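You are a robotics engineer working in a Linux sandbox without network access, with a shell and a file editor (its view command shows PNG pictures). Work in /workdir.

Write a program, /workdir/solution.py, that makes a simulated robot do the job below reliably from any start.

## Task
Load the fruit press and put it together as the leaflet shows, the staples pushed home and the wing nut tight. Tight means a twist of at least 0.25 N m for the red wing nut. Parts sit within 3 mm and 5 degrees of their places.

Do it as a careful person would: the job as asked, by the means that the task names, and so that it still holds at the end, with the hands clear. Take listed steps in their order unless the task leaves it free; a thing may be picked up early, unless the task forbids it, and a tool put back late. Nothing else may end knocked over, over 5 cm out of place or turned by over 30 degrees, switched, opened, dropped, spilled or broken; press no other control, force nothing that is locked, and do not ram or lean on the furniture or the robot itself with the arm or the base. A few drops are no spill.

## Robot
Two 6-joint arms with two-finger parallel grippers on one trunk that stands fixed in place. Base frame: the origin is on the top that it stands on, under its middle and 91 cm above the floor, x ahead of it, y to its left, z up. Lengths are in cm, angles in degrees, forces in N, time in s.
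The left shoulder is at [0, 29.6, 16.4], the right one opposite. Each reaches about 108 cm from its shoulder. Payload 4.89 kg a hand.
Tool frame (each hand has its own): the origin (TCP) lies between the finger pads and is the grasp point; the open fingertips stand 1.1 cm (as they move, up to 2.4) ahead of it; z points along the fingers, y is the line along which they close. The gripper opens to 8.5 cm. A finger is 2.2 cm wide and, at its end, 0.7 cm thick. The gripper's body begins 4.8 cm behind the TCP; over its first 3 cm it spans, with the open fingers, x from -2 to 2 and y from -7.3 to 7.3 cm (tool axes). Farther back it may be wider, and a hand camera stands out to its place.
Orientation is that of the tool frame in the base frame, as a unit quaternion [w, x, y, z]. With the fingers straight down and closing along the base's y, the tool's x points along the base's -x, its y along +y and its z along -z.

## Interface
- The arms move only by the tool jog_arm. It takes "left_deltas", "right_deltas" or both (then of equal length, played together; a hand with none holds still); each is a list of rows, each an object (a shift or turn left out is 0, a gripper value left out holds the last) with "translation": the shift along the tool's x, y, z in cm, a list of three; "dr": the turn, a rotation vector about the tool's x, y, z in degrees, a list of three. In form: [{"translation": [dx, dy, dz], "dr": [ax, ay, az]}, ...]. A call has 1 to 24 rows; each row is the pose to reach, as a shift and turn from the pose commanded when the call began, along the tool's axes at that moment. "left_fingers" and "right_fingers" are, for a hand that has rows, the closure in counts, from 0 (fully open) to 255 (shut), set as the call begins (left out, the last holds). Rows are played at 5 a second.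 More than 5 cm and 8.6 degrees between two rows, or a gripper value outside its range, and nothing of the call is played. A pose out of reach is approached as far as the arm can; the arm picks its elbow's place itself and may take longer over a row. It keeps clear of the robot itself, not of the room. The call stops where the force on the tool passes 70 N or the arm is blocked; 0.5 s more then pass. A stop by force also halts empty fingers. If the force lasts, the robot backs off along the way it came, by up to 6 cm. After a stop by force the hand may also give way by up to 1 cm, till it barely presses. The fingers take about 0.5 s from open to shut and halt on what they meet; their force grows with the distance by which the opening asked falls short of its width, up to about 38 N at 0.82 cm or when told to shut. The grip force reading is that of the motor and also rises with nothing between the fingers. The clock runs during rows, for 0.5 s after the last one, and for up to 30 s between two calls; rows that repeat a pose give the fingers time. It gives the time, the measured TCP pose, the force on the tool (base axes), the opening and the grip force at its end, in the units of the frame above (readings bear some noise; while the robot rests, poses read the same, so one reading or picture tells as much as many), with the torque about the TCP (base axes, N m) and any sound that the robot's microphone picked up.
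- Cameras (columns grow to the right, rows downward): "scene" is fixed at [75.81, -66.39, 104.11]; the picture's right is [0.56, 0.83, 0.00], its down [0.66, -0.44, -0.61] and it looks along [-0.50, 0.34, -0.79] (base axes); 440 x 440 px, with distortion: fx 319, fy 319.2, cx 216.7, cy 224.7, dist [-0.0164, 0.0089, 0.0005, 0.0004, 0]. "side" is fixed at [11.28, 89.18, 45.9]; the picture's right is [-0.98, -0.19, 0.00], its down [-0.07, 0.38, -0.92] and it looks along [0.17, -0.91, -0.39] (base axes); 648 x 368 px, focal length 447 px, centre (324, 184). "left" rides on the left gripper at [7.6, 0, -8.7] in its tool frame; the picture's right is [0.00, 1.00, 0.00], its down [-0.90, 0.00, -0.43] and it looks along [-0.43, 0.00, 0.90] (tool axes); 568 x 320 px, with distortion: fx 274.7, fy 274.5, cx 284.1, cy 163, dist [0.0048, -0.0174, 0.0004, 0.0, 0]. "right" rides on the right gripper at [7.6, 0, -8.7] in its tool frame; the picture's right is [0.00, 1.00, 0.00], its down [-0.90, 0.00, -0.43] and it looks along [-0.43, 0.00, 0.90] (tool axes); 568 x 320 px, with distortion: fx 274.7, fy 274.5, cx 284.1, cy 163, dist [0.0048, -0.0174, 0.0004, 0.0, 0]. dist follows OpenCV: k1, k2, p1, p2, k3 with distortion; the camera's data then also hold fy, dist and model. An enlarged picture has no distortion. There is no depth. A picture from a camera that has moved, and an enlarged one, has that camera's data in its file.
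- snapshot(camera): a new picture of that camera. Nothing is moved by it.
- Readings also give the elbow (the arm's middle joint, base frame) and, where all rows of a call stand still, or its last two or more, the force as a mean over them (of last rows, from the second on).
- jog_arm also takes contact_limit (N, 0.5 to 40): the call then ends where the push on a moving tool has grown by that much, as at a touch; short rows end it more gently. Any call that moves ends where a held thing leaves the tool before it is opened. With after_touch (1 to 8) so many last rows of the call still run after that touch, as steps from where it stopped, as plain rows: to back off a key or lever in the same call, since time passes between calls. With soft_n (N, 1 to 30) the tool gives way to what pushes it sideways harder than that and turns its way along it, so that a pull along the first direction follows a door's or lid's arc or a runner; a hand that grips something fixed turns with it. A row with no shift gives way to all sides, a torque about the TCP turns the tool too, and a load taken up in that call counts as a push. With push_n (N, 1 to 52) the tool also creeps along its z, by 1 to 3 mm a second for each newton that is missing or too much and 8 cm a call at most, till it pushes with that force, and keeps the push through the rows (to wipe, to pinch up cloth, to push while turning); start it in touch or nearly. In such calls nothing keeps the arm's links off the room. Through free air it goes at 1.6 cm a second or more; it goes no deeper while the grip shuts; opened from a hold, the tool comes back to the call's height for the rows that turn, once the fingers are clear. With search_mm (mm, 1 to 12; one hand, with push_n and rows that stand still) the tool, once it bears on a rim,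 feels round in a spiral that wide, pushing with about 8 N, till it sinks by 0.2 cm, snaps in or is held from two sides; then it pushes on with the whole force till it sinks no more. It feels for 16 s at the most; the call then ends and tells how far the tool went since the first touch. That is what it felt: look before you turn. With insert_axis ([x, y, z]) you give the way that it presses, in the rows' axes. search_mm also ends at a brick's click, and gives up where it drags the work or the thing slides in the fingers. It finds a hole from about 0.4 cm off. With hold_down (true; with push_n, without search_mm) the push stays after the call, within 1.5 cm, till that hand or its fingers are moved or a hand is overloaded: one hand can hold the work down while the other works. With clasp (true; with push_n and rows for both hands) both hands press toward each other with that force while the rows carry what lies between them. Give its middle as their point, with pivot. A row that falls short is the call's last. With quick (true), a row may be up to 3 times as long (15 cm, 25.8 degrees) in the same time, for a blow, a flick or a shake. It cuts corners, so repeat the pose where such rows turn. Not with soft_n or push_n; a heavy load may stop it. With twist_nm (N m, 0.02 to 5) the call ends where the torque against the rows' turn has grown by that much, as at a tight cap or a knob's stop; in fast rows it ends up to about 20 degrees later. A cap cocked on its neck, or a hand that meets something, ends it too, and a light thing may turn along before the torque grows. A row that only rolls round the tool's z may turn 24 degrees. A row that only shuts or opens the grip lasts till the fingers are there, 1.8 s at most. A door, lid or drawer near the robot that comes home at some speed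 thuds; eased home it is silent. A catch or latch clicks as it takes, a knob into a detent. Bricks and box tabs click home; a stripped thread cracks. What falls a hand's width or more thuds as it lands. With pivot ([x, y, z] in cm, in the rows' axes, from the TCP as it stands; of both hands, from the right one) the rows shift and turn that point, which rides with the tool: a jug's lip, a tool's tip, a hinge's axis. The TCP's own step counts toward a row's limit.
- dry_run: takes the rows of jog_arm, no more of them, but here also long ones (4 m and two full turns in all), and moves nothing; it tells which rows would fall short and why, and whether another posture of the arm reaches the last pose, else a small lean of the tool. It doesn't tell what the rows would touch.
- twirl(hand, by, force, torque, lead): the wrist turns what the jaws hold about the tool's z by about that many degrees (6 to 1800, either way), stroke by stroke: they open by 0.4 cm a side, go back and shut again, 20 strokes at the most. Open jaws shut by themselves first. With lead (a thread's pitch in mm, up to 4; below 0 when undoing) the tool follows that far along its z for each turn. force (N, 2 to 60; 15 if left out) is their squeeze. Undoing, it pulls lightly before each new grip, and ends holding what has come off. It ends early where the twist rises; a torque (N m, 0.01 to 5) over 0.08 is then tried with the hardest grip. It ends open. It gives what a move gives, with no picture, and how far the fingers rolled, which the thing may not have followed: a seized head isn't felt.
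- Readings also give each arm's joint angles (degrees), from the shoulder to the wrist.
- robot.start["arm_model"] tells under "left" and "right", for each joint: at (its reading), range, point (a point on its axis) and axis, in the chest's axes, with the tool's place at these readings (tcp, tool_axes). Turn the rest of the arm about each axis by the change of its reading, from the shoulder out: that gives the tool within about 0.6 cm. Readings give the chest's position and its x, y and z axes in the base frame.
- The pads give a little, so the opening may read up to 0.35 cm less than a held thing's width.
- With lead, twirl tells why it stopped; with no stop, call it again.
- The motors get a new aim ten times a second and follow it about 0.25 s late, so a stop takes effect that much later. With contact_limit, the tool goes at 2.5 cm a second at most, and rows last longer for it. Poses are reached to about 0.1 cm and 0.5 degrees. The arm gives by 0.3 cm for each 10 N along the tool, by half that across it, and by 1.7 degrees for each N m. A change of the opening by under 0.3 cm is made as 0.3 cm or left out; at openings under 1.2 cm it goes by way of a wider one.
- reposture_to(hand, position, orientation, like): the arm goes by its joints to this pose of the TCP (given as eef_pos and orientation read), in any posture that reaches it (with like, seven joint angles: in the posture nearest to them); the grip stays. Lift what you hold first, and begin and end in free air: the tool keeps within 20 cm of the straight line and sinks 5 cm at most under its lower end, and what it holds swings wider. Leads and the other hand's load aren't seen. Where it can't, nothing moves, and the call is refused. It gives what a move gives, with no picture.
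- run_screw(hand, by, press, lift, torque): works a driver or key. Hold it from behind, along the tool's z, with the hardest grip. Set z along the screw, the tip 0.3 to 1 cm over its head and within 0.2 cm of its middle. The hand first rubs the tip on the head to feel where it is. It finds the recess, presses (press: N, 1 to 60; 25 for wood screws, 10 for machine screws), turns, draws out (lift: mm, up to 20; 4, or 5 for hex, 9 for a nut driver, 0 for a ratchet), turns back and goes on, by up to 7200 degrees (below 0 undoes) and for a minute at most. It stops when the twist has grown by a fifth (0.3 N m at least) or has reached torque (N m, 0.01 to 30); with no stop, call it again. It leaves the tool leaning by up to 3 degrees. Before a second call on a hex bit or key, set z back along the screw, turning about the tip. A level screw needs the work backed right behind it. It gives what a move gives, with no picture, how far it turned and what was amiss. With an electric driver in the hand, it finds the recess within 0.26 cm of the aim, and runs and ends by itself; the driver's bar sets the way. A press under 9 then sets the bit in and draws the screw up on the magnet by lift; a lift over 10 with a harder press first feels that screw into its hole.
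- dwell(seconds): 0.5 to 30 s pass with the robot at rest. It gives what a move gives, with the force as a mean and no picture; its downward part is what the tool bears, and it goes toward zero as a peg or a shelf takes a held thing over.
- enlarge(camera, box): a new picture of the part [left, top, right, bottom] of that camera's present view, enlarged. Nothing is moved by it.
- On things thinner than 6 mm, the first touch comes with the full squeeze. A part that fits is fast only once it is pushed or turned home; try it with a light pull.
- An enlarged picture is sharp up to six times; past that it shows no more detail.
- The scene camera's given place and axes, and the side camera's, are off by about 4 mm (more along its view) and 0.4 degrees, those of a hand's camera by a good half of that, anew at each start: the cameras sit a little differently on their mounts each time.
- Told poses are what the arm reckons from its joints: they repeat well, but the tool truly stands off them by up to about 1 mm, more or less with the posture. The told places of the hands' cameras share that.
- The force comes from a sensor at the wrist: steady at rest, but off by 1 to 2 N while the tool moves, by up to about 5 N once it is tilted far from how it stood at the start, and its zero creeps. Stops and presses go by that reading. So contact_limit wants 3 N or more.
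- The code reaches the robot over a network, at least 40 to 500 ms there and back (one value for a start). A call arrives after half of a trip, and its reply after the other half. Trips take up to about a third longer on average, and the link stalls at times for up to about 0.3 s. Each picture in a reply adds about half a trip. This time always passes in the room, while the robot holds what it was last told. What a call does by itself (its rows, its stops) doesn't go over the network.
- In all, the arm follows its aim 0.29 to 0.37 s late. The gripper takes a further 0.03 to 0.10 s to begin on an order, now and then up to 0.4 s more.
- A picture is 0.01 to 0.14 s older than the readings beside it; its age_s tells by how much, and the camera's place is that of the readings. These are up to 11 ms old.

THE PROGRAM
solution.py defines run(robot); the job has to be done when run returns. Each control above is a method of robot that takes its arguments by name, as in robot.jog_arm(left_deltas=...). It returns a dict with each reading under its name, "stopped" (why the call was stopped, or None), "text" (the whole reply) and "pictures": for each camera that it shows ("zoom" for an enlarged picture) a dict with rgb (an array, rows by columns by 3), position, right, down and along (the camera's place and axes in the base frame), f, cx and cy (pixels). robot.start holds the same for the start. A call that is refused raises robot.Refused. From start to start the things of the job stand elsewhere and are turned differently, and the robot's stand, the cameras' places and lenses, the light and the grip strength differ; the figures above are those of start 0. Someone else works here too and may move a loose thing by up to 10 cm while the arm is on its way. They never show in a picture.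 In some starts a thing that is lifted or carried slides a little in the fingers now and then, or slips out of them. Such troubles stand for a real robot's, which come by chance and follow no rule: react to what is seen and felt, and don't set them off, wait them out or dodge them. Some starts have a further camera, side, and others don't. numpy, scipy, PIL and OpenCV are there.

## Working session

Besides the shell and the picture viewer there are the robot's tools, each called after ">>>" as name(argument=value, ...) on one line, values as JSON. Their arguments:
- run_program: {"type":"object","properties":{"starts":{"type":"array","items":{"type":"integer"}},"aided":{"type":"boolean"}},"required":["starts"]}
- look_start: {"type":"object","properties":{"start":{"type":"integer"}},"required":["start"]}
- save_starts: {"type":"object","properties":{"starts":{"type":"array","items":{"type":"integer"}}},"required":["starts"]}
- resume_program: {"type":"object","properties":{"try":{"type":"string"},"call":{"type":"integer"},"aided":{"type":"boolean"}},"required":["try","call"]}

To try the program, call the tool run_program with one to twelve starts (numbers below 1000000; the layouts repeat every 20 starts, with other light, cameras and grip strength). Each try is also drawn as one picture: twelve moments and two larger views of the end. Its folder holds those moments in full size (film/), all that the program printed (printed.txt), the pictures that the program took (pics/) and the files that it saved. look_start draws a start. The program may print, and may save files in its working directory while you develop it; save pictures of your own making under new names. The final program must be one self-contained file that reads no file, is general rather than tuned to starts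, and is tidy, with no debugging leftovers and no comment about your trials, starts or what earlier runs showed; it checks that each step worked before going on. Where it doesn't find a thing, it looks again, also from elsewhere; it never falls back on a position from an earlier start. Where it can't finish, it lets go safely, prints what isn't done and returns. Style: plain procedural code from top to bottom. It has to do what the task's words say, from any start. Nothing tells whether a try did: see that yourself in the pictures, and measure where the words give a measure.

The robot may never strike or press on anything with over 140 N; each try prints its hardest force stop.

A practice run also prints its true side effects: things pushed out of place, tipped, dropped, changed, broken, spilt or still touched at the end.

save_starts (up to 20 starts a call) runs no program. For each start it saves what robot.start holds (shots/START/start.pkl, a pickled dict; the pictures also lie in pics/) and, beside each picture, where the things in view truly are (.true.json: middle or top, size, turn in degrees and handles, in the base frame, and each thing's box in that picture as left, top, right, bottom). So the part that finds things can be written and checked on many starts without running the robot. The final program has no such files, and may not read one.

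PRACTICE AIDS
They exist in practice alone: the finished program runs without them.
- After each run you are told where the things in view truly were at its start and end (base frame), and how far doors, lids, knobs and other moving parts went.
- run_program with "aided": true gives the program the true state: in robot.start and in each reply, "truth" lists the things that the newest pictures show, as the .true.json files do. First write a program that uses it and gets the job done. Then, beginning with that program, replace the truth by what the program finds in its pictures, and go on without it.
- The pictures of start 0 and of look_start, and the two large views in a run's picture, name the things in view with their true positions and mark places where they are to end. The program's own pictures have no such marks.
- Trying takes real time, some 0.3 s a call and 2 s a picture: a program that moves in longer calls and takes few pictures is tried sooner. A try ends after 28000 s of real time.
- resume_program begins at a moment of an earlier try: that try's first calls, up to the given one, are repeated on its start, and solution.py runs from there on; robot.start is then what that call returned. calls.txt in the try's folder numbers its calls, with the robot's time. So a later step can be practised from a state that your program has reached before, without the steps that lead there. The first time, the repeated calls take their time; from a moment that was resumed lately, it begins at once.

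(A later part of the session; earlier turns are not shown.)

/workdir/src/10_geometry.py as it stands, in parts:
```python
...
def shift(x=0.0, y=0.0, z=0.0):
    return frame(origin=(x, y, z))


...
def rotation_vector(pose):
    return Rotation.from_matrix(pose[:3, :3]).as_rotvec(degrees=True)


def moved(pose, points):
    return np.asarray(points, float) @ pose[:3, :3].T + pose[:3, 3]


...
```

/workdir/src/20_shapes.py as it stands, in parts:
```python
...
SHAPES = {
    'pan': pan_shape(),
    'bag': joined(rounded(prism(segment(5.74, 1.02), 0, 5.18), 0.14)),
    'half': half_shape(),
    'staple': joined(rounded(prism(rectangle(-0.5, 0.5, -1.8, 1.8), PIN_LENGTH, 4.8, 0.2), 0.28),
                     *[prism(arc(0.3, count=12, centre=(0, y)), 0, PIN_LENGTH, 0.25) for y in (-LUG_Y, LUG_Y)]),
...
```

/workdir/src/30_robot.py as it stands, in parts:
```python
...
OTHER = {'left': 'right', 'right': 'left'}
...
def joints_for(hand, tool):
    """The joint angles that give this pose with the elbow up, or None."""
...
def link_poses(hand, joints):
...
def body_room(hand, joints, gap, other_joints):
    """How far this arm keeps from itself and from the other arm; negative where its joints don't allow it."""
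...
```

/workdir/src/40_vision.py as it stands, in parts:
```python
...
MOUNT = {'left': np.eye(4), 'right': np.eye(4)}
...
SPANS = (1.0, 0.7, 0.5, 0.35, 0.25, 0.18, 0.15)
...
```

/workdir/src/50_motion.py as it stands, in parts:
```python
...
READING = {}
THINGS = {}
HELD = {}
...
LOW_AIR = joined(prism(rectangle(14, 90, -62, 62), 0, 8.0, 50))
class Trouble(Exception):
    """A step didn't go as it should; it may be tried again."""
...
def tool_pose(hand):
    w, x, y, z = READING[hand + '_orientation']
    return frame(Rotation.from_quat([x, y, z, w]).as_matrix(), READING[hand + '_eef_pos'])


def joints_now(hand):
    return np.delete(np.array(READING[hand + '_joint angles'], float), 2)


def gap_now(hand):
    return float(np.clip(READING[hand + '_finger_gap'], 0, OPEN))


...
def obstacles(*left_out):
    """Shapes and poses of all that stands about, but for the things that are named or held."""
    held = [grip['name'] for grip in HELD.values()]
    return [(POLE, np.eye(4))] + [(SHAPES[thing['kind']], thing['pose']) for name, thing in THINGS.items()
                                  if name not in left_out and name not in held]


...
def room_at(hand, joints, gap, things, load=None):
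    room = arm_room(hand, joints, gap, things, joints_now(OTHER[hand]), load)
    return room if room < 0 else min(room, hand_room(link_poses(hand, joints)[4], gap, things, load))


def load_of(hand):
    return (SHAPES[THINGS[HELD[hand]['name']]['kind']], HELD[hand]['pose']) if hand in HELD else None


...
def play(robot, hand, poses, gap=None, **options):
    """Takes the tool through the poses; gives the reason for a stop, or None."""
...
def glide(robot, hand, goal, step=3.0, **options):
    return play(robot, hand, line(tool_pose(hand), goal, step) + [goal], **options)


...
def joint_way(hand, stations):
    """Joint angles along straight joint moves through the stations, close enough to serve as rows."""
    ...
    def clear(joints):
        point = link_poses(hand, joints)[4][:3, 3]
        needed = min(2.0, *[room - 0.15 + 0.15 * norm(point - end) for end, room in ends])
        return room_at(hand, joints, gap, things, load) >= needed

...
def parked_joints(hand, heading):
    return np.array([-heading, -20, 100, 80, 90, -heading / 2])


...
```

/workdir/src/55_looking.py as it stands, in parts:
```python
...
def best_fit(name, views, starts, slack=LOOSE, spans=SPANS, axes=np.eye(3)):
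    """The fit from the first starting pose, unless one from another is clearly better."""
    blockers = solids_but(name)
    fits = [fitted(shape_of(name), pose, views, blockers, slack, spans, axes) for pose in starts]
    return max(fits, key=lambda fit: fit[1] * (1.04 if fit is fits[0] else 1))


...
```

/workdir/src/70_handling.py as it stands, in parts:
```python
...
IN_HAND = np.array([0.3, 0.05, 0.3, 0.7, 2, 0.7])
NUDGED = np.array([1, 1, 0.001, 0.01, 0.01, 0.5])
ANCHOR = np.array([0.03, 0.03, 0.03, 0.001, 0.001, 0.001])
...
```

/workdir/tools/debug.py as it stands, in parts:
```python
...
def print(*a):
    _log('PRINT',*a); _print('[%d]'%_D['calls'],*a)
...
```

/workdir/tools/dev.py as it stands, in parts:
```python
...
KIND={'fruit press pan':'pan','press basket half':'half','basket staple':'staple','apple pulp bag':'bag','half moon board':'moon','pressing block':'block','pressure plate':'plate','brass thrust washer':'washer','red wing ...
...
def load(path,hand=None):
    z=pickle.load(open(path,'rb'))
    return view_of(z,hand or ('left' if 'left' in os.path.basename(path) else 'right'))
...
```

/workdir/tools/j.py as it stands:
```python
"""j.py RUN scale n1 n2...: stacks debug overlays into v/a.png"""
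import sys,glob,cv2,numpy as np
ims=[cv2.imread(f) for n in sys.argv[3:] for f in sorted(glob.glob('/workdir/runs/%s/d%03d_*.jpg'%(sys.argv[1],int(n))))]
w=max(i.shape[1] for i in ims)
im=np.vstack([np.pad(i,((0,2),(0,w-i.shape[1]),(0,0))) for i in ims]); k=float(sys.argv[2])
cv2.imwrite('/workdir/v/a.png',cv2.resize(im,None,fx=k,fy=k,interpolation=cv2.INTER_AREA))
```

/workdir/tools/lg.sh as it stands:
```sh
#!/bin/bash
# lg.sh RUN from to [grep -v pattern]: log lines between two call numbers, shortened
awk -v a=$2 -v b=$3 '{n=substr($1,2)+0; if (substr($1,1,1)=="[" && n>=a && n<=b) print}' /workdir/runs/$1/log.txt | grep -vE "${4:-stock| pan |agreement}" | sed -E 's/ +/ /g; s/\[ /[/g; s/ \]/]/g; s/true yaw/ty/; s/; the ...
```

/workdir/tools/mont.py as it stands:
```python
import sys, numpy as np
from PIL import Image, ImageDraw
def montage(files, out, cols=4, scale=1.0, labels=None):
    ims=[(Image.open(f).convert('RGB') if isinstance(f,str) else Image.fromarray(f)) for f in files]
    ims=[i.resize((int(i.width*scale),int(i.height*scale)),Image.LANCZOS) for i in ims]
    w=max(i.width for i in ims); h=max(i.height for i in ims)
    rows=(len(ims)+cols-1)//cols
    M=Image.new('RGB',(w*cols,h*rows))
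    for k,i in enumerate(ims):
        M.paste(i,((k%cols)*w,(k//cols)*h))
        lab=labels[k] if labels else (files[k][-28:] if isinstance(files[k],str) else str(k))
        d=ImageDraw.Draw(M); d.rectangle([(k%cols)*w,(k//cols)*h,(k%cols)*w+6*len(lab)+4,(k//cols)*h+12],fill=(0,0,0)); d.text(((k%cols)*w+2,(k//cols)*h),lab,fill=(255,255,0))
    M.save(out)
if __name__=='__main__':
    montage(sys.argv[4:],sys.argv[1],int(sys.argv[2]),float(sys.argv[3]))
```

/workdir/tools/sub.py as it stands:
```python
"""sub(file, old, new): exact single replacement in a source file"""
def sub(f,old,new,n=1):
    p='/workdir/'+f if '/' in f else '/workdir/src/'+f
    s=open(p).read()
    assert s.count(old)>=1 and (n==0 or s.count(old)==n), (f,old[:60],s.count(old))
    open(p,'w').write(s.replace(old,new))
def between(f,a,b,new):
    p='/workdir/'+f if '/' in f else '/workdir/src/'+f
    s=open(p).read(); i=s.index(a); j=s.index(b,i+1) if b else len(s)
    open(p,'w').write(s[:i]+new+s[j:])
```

View /workdir/v/a.png

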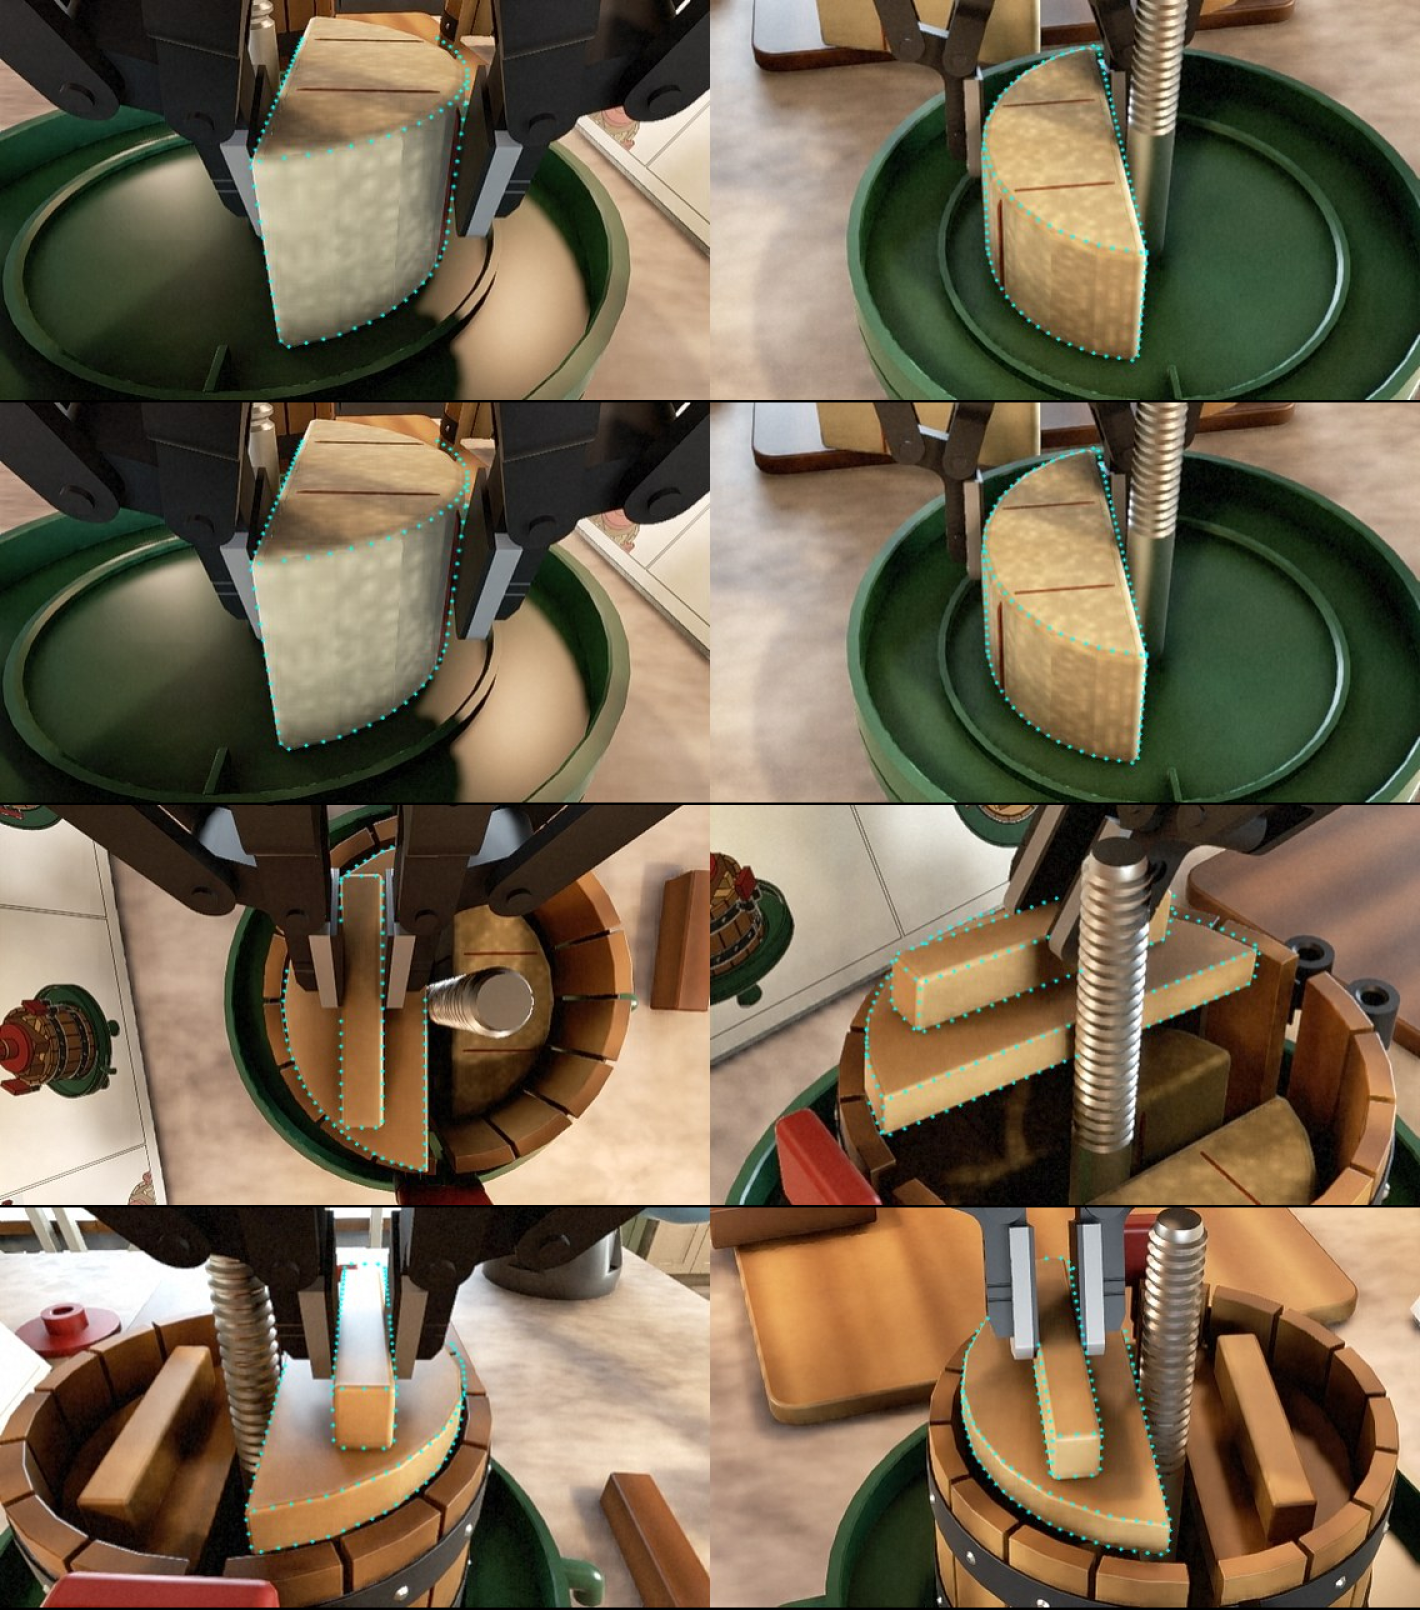

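```bash
cd /workdir && tools/lg.sh 010_start26 185 222 'stock| pan |agreement' 170; tools/lg.sh 010_start26 283 297 'stock| pan ' 250; tools/lg.sh 010_start23 135 145 'xx' 170;  grep 'stock half' runs/010_start23/log.txt | cut -c1-150; ls runs/010_start26/d29* runs/010_start23/d14*; python3 tools/j.py 010_start26 1 293 218
```

```text
[191 464s] held half 2 2 0.78 gap 0.77 slip [0.01 0.15 -0.02] [2.01 -0.07 -3.37] [27.04 3.64 25.88] yaw 89.1 tilt 1.2 | err [-0.16 0.04 -0.02] ty 89 tilt 1
[195 477s] held half 2 2 0.71 gap 0.77 slip [-0.06 0.17 0.18] [1.77 2.19 -3.63] [26.87 3.23 9.3] yaw 89.9 tilt 2.5 | err [-0.23 0.03 -0.1] ty 90 tilt 3
[198 482s] STOP left  8 (left hand): the force on the tool changed by as much F [-0.5, 0.0, -1.3] T [-0.03, -0.08, 0.05] gap 0.77
[198 485s] touch 0.22 [-0.5 0. -1.3]
[200 485s] held half 2 2 0.72 gap 0.77 slip [-0.04 0.22 0.15] [2.36 2.38 -3.3] [27.55 3.5 8.55] yaw 89.9 tilt 0.8 | err [-0.25 -0. -0.15] ty 90 tilt 1
[200 485s] seat half 2 0.72 off 0.31 0.8 [-0.01 0.12 4.35] [27.55 3.5 8.55] yaw 89.9 tilt 0.8 | err [-0.25 -0. -0.15] ty 90 tilt 1
[204 491s] STOP left  8 (left hand): the force on the tool changed by as much F [-0.2, 0.0, -1.0] T [-0.04, 0.01, 0.04] gap 0.77
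[204 494s] touch 0.29 [-0.2 0. -1.]
[206 494s] held half 2 2 0.71 gap 0.77 slip [-0.03 0.2 0.14] [2.43 2.38 -3.34] [27.56 3.47 8.57] yaw 89.9 tilt 0.5 | err [-0.24 -0.03 -0.13] ty 90 tilt 1
[210 500s] STOP left  5 (left hand): the force on the tool changed by as much F [0.0, 0.4, -1.2] T [0.02, -0.04, 0.03] gap 0.72
[210 502s] touch 0.66 [0. 0.4 -1.2]
[212 502s] held half 2 2 0.71 gap 0.72 slip [-0.09 0.16 0.15] [1.97 4.56 -3.06] [27.49 3.45 8.85] yaw 89.7 tilt 1.9 | err [-0.21 -0.05 -0.15] ty 90 tilt 2
[216 509s] STOP left  7 (left hand): the force on the tool changed by as much F [-1.0, 0.2, -1.8] T [-0.01, -0.05, 0.06] gap 0.72
[216 512s] touch 0.26 [-1. 0.2 -1.8]
[218 512s] held half 2 2 0.69 gap 0.72 slip [-0.07 0.13 0.1] [1.81 4.69 -3.33] [27.43 3.49 8.57] yaw 90.3 tilt 0.4 | err [-0.17 -0.01 -0.13] ty 90 tilt 0
[219 515s] PRINT the half 2 does not go down to its seat
[287 672s] examine staple 1 2 0.82 [20.03 39.02 4.02] yaw 93.2 tilt 1.5 | err [0.03 -0.08 0.02] ty -86 tilt 0
[287 672s] take staple 1 right 160 tip [0. 0. 3.55] tilt 0 open 2.8
[293 693s] agreement 0.19
[293 693s] PRINT the staple 1 has been moved
[295 699s] travel failed [71. 47.1 45.4 93.9 90.5 -112.2] [-60. -20. 100. 80. 90. -30.] [14.84 -103.57 19.35] time: 698.9 left_eef_pos: [-21.33, 66.21, 38.95] left_orientation: [0.001, -0.642, 0.767, 0.002] left_contact_force: [0.7, 0.2, 0.6] left_me
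[295 699s] PRINT no clear way for the right arm
[297 702s] travel failed [71.1 47.2 45.2 93.7 90.5 -112.1] [-60. -20. 100. 80. 90. -30.] [14.93 -103.6 19.27] time: 702.5 left_eef_pos: [-21.33, 66.21, 38.95] left_orientation: [0.001, -0.642, 0.767, 0.002] left_contact_force: [0.8, 0.1, 0.6] left_to
[297 702s] PRINT no clear way for the right arm
[136 314s] seat bag 2 0.74 off 0.08 0.7 [-0.06 0.02 3.93] [35.08 -0.9 6.52] yaw 89.6 tilt 0.2 | err [-0.02 -0.1 -0.08] ty 90 tilt 0
[136 314s] === state half 1
[143 331s] PRINT the half 1 is not where it was seen
[34 59s] stock half 1 0.12 [32.55 18.67  3.45] yaw 11.2 tilt 95.3 | err [-0.45 -8.93 -2.05] true yaw -90 tilt 0
[34 59s] stock half 2 0.12 [39.35 22.17  3.97] yaw 143.7 tilt 80.5 | err [ 6.35 -5.43 -1.53] true yaw -90 tilt 0
[57 139s] stock half 1 0.12 [39.34 22.19  4.07] yaw 143.4 tilt 80.4 | err [ 6.34 -5.41 -1.43] true yaw -90 tilt 0
[180 402s] stock half 1 0.37 [33.04 27.55  5.47] yaw -90.0 tilt 0.3 | err [ 0.04 -0.05 -0.03] true yaw -90 tilt 0
[253 569s] stock half 1 0.76 [34.73 -0.8   8.16] yaw 87.1 tilt 0.6 | err [-0.07  0.1  -0.14] true yaw 89 tilt 0
[288 658s] stock half 1 0.76 [34.74 -0.96  8.16] yaw 89.5 tilt 0.6 | err [-0.06 -0.06 -0.14] true yaw 89 tilt 0
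runs/010_start26/d293_agree_staple1.jpgls: cannot access 'runs/010_start23/d14*': No such file or directory
```

View /workdir/v/a.png

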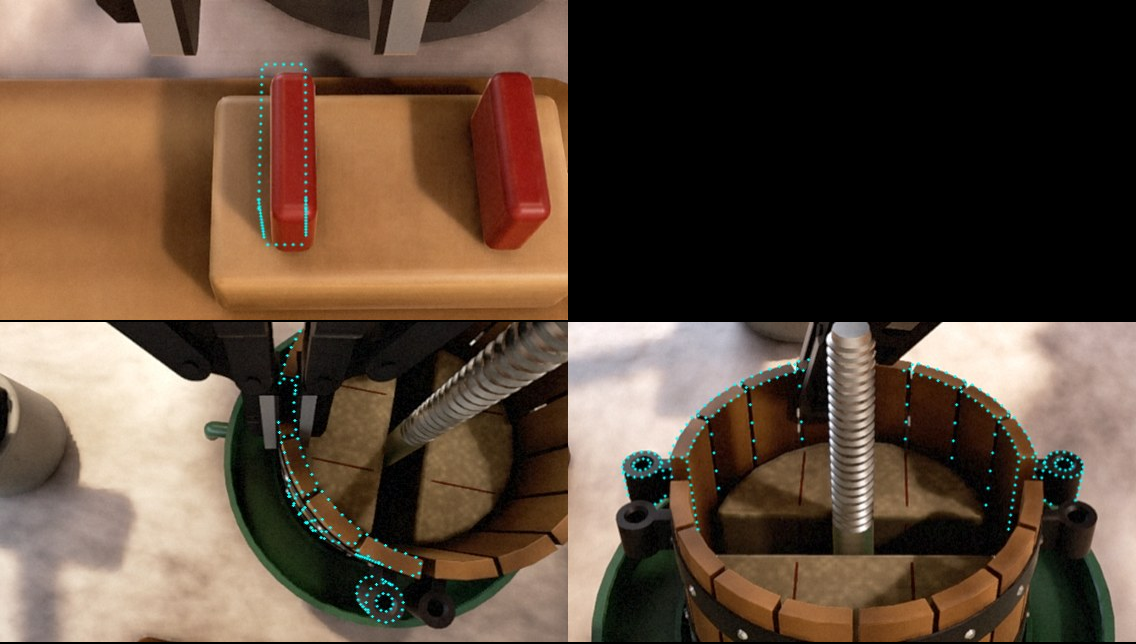

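```bash
cd /workdir && cat >> tools/dev.py <<'EOF'
def revive(v):
    rgb=v['rgb'] if v['rgb'].ndim==3 else cv2.imdecode(v['rgb'],1)
    red,green,blue=np.moveaxis(np.log(rgb.astype(np.float32)+20),2,0)
    return {**v,'rgb':rgb,'tones':np.dstack([(red+green+blue)/3,1.5*(red-green),1.2*(green-blue)]),'slopes':{}}
def undump(f):
    d=pickle.load(open(f,'rb')); d['views']=[revive(v) for v in d['views']]
    for G,k in ((THINGS,'things'),(HELD,'held'),(MOUNT,'mount'),(READING,'reading')): G.clear(); G.update(d[k])
    return d
def err(T,kind,pose):
    c=moved(pose,SHAPES[kind]['middle'] if kind!='pan' else (0,-1.25,9.5))
    L=[x for x in T if KIND.get(x['name'])==kind]
    if not L: return np.full(3,np.nan),None
    x=min(L,key=lambda x:norm(c-x['centre'])); return c-x['centre'],x
EOF
cat > /tmp/t1.py <<'EOF'
exec(open('/workdir/tools/dev.py').read())
for run in ('010_start20','010_start23','010_start26','010_start31'):
    R={}
    for f in sorted(glob.glob(f'runs/{run}/f*_sight_pan.pkl')):
        d=undump(f); p=THINGS['pan']['pose']
        pose,s=best_fit('pan',d['views'],[p],NUDGED)
        R.setdefault('pan',[]).append(err(d['truth'],'pan',pose)[0])
    print(run,'pan',np.nanmean(R['pan'],0),np.nanstd(R['pan'],0), 'mount',*['%s %s'%(M[:3,3],rotation_vector(M)) for M in MOUNT.values()])
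    for f in sorted(glob.glob(f'runs/{run}/f*_held.pkl')):
        d=undump(f); n=d['name']; k=THINGS[n]['kind']
        if len(d['views'])<2 or k not in('half','moon'): continue
        tool=tool_pose(d['hand']); p=tool@HELD[d['hand']]['pose']
        if p[2,3]>15 or p[2,3]<4.6: continue
        sl=IN_HAND*(1.5,3,1.5,3,1.5,4)
        out=[]
        for V in (d['views'],d['views'][:1],d['views'][1:]):
            q,s=best_fit(n,V,[p],sl,SPANS,tool[:3,:3]); out.append('%s %.2f'%(err(d['truth'],k,q)[0],s))
        an=[(best_fit('pan',[v],[THINGS['pan']['pose']],ANCHOR*3,SPANS[-3:])[0]-THINGS['pan']['pose'])[:3,3] for v in d['views']]
        print(' ',f[-13:-9],k,'pan',err(d['truth'],'pan',THINGS['pan']['pose'])[0][:2],'|',*out,'| an',*an)
EOF
python3 /tmp/t1.py | sed -E 's/ +/ /g; s/\[ /[/g; s/ \]/]/g; s/0\././g'
```

```text
010_start20 pan [-.07 -.06 -.] [.05 .05 .] mount [-.17 -.14 -.42] [-.28 .23 .01] [-.01 .06 -.32] [-.15 -.05 -.04]
 f158 half pan [-.01 -.05] | [-.05 -.04 -.07] .67 [-.05 -.09 .14] .62 [-.07 -.05 -.15] .71 | an [.04 -.02 .05] [-.01 -.01 -.03]
 f225 half pan [-.04 -.1] | [.04 .04 -.1] .62 [-.01 .08 -.09] .72 [.12 . -.13] .64 | an [-.07 .08 -.03] [-. -.02 -.04]
010_start23 pan [-.08 -.04 -.] [.04 .03 .] mount [. -.22 -.37] [.16 -.14 -.13] [.31 .03 -.11] [-.08 -.19 -.08]
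 f207 half pan [-.06 -.01] | [-.15 -.01 -.09] .77 [-.14 .02 .07] .70 [-.16 . -.11] .78 | an [. -. .] [-. -.01 -.02]
010_start26 pan [-.06 -.01 .] [.05 .08 .] mount [.19 -.24 -.09] [.05 -.09 -.24] [-.43 -.32 .06] [-.56 .06 .06]
 f155 half pan [.01 .12] | [.04 -.04 -.01] .71 [-. -.09 -.13] .72 [.1 .11 -.11] .70 | an [-.07 .01 .02] [.02 .03 .]
 f195 half pan [-.06 -.02] | [-.23 .03 -.1] .71 [-.19 .08 .16] .67 [-.27 .04 -.13] .71 | an [-.03 -.03 .] [.02 .02 -.04]
 f212 half pan [-.06 -.02] | [-.21 -.05 -.15] .71 [-.21 -.04 .05] .68 [-.26 -.05 -.19] .72 | an [-.02 -.02 .01] [.01 .02 -.04]
 f258 half pan [-.09 -.] | [-.15 -.06 -.18] .72 [-.12 -.03 .04] .68 [-.15 -.08 -.21] .73 | an [.01 -.04 .] [.03 .01 -.03]
010_start31 pan [-.1 -.04 -.] [.08 .06 .] mount [.09 .25 -.29] [-.04 -.13 -.02] [.06 .41 -.14] [.22 -.18 -.05]
 f250 half pan [-.04 -.02] | [-.11 -.02 -.03] .73 [-.1 .06 .05] .68 [-.15 -.01 -.08] .74 | an [.03 .04 -.02] [-.03 -. .03]
 f330 half pan [-.17 .01] | [. -.01 .08] .66 [.04 -.03 .02] .72 [-.08 .05 -.06] .74 | an [.13 -.07 .03] [.01 .01 .]
 f468 moon pan [-.03 -.07] | [.02 -.03 -.03] .81 [.02 -.11 .05] .81 [.07 -.04 -.08] .78 | an [-.02 -. .03] [.01 .03 -.02]
 f472 moon pan [-.03 -.07] | [-.01 -.12 .01] .81 [-.01 -.07 .04] .77 [.09 -.16 -.1] .77 | an [. -. .02] [.01 .03 -.03]
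 f478 moon pan [-.03 -.07] | [.02 -.04 -.06] .65 [. -.13 -.06] .64 [.08 -.02 -.12] .62 | an [.03 -.04 .02] [.01 .02 -.03]
 f512 moon pan [-.09 .01] | [-.08 -.05 .13] .79 [-.03 -.02 .18] .73 [-.09 .09 .] .79 | an [.09 -. -.01] [. -.01 .]
 f516 moon pan [-.09 .01] | [-.01 -.07 .09] .80 [.02 -.08 .07] .73 [-.01 .05 -.03] .79 | an [.07 -.01 -.] [. -.01 .]
 f521 moon pan [-.09 .01] | [-.09 -.1 .19] .77 [-.08 -.07 .37] .70 [-.09 .01 .05] .78 | an [.07 .01 -.01] [. -.01 .]
 f526 moon pan [-.09 .01] | [-.08 -.07 .12] .78 [-.07 -.08 .25] .68 [-.09 -.03 .04] .75 | an [.07 .01 -.01] [. -.01 .]
 f531 moon pan [-.09 .01] | [-.07 -.08 .1] .78 [-.04 -.12 .16] .75 [-.07 -.02 .01] .77 | an [.07 .01 -.] [. -.01 .]
```

```bash
cd /workdir && cat > /tmp/e2.py <<'EOF'
exec(open('/workdir/tools/sub.py').read())
# ---- motion
between('50_motion.py','def route(','def parked_joints','''def searched_way(first, last, clear, passable):
    """Joint stations from first to last, found by growing a tree of clear moves from either end, or None."""
    dice, trees = np.random.default_rng(int(READING['time'])), [[[first]], [[last]]]
    for attempt in range(500):
        tree = trees[attempt % 2]
        via = tree[dice.integers(len(tree))][-1] + dice.normal(size=6) * (25, 14, 14, 18, 12, 35) * dice.uniform(0.3, 1.3)
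        if link_poses('left', via)[4][2, 2] > 0.2 or not clear(via):
            continue
        ways = []
        for tree in trees:
            nearest = sorted(tree, key=lambda way: norm((way[-1] - via) * (1, 1, 1, 0.5, 0.5, 0.2)))[:2]
            ways.append(next((way + [via] for way in nearest if passable([way[-1], via])), None))
            tree += ways[-1:] if ways[-1] else []
        if all(ways):
            return ways[0] + ways[1][-2::-1]
    return None


def route(hand, goal, gap, search=False):
    """Poses that take the hand to the goal clear of everything and above all that is loose, or None."""
    start, things, load = tool_pose(hand), obstacles() + [(LOW_AIR, np.eye(4))], load_of(hand)
    first, last = joints_now(hand), joints_for(hand, goal)
    if last is None:
        return None
    ends = [(pose[:3, 3], room_at(hand, joints, gap, things, load)) for pose, joints in ((start, first), (goal, last))]

    def raised(pose, height):
        return joints_for(hand, shift(z=max(0, height - pose[2, 3])) @ pose)

    def clear(joints):
        point = link_poses(hand, joints)[4][:3, 3]
        needed = min(2.0, *[room - 0.15 + 0.15 * norm(point - end) for end, room in ends])
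        return room_at(hand, joints, gap, things, load) >= needed

    def passable(stations):
        way = joint_way(hand, stations)
        return all(clear(joints) for joints in way[2::4] + way[::4] + way[1::2])

    detours = [[]] + [[raised(start, height), raised(goal, height)] for height in (18, 24, 30, 36, 43)]
    for height in (32, 42):
        hub = np.array([(first[0] + last[0]) / 2, -5, 88 - height / 2, 83 - height / 2, 90, (first[5] + last[5]) / 2])
        detours.append([raised(start, height), hub, raised(goal, height)])
        detours.append([raised(start, height), np.r_[first[0], hub[1:]], np.r_[last[0], hub[1:]], raised(goal, height)])
    ways = ([first, *detour, last] for detour in detours if all(joints is not None for joints in detour))
    stations = next(filter(passable, ways), None) or (search and searched_way(first, last, clear, passable))
    return [link_poses(hand, joints)[4] for joints in joint_way(hand, stations)] if stations else None


def travel(robot, hand, goal, gap=None):
    """Moves the hand through free air."""
    poses = route(hand, goal, gap_now(hand) if gap is None else max(gap, gap_now(hand)), True)
    if poses is None:
        raise Trouble('there is no clear way for the %s arm' % hand)
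    stopped = play(robot, hand, poses + [poses[-1]], gap)
    if not stopped and norm((goal - tool_pose(hand))[:3, 3]) > 0.15:
        stopped = glide(robot, hand, goal)
    if stopped or norm((goal - tool_pose(hand))[:3, 3]) > 0.6:
        raise Trouble('the %s arm fell short' % hand)


''')
EOF
python3 /tmp/e2.py && cat > /tmp/t2.py <<'EOF'
exec(open('/workdir/tools/dev.py').read())
def setj(hand,j):
    t=link_poses(hand,np.array(j,float))[4]; q=Rotation.from_matrix(t[:3,:3]).as_quat()
    READING.update({hand+'_joint angles':np.insert(np.array(j,float),2,0),hand+'_eef_pos':t[:3,3],hand+'_orientation':np.r_[q[3],q[:3]],hand+'_finger_gap':2.8})
def case(f,hand,a,b,other):
    T=pickle.load(open(f,'rb'))[0]; THINGS.clear(); THINGS.update(T)
    setj(hand,a); setj(OTHER[hand],parked_joints(OTHER[hand],other))
    things=obstacles()+[(LOW_AIR,np.eye(4))]
    print([ '%.1f'%room_at(hand,x,2.8,things) for x in np.linspace(a,b,16)])
    print([ '%.1f'%body_room(hand,x,2.8,joints_now(OTHER[hand])) for x in np.linspace(a,b,16)])
    for k in range(3):
        READING['time']=k; t=time.time(); r=route(hand,link_poses(hand,np.array(b,float))[4],2.8,True); print(r and len(r),'%.1f s'%(time.time()-t))
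case('runs/010_start20/state342.pkl','left',[-60,-20,100,80,90,-30],[83.73,31.87,103.45,171.67,119.01,25.58],110)
case(sorted(glob.glob('runs/010_start26/state2[89]*.pkl'))[0],'right',[71,47.1,45.4,93.9,90.5,-112.2],[-60,-20,100,80,90,-30],160)
EOF
python3 /tmp/t2.py
```

```text
['3.0', '3.0', '3.0', '3.0', '3.0', '3.0', '3.0', '3.0', '3.0', '3.0', '3.0', '3.0', '3.0', '3.0', '3.0', '1.7']
['3.0', '3.0', '3.0', '3.0', '3.0', '3.0', '3.0', '3.0', '3.0', '3.0', '3.0', '3.0', '3.0', '3.0', '3.0', '2.3']
32 0.2 s
32 0.2 s
32 0.2 s
['-0.6', '2.5', '3.0', '3.0', '3.0', '3.0', '3.0', '3.0', '3.0', '3.0', '3.0', '3.0', '3.0', '3.0', '3.0', '3.0']
['-0.6', '2.5', '3.0', '3.0', '3.0', '3.0', '3.0', '3.0', '3.0', '3.0', '3.0', '3.0', '3.0', '3.0', '3.0', '3.0']
43 1.1 s
41 0.7 s
42 0.7 s
```

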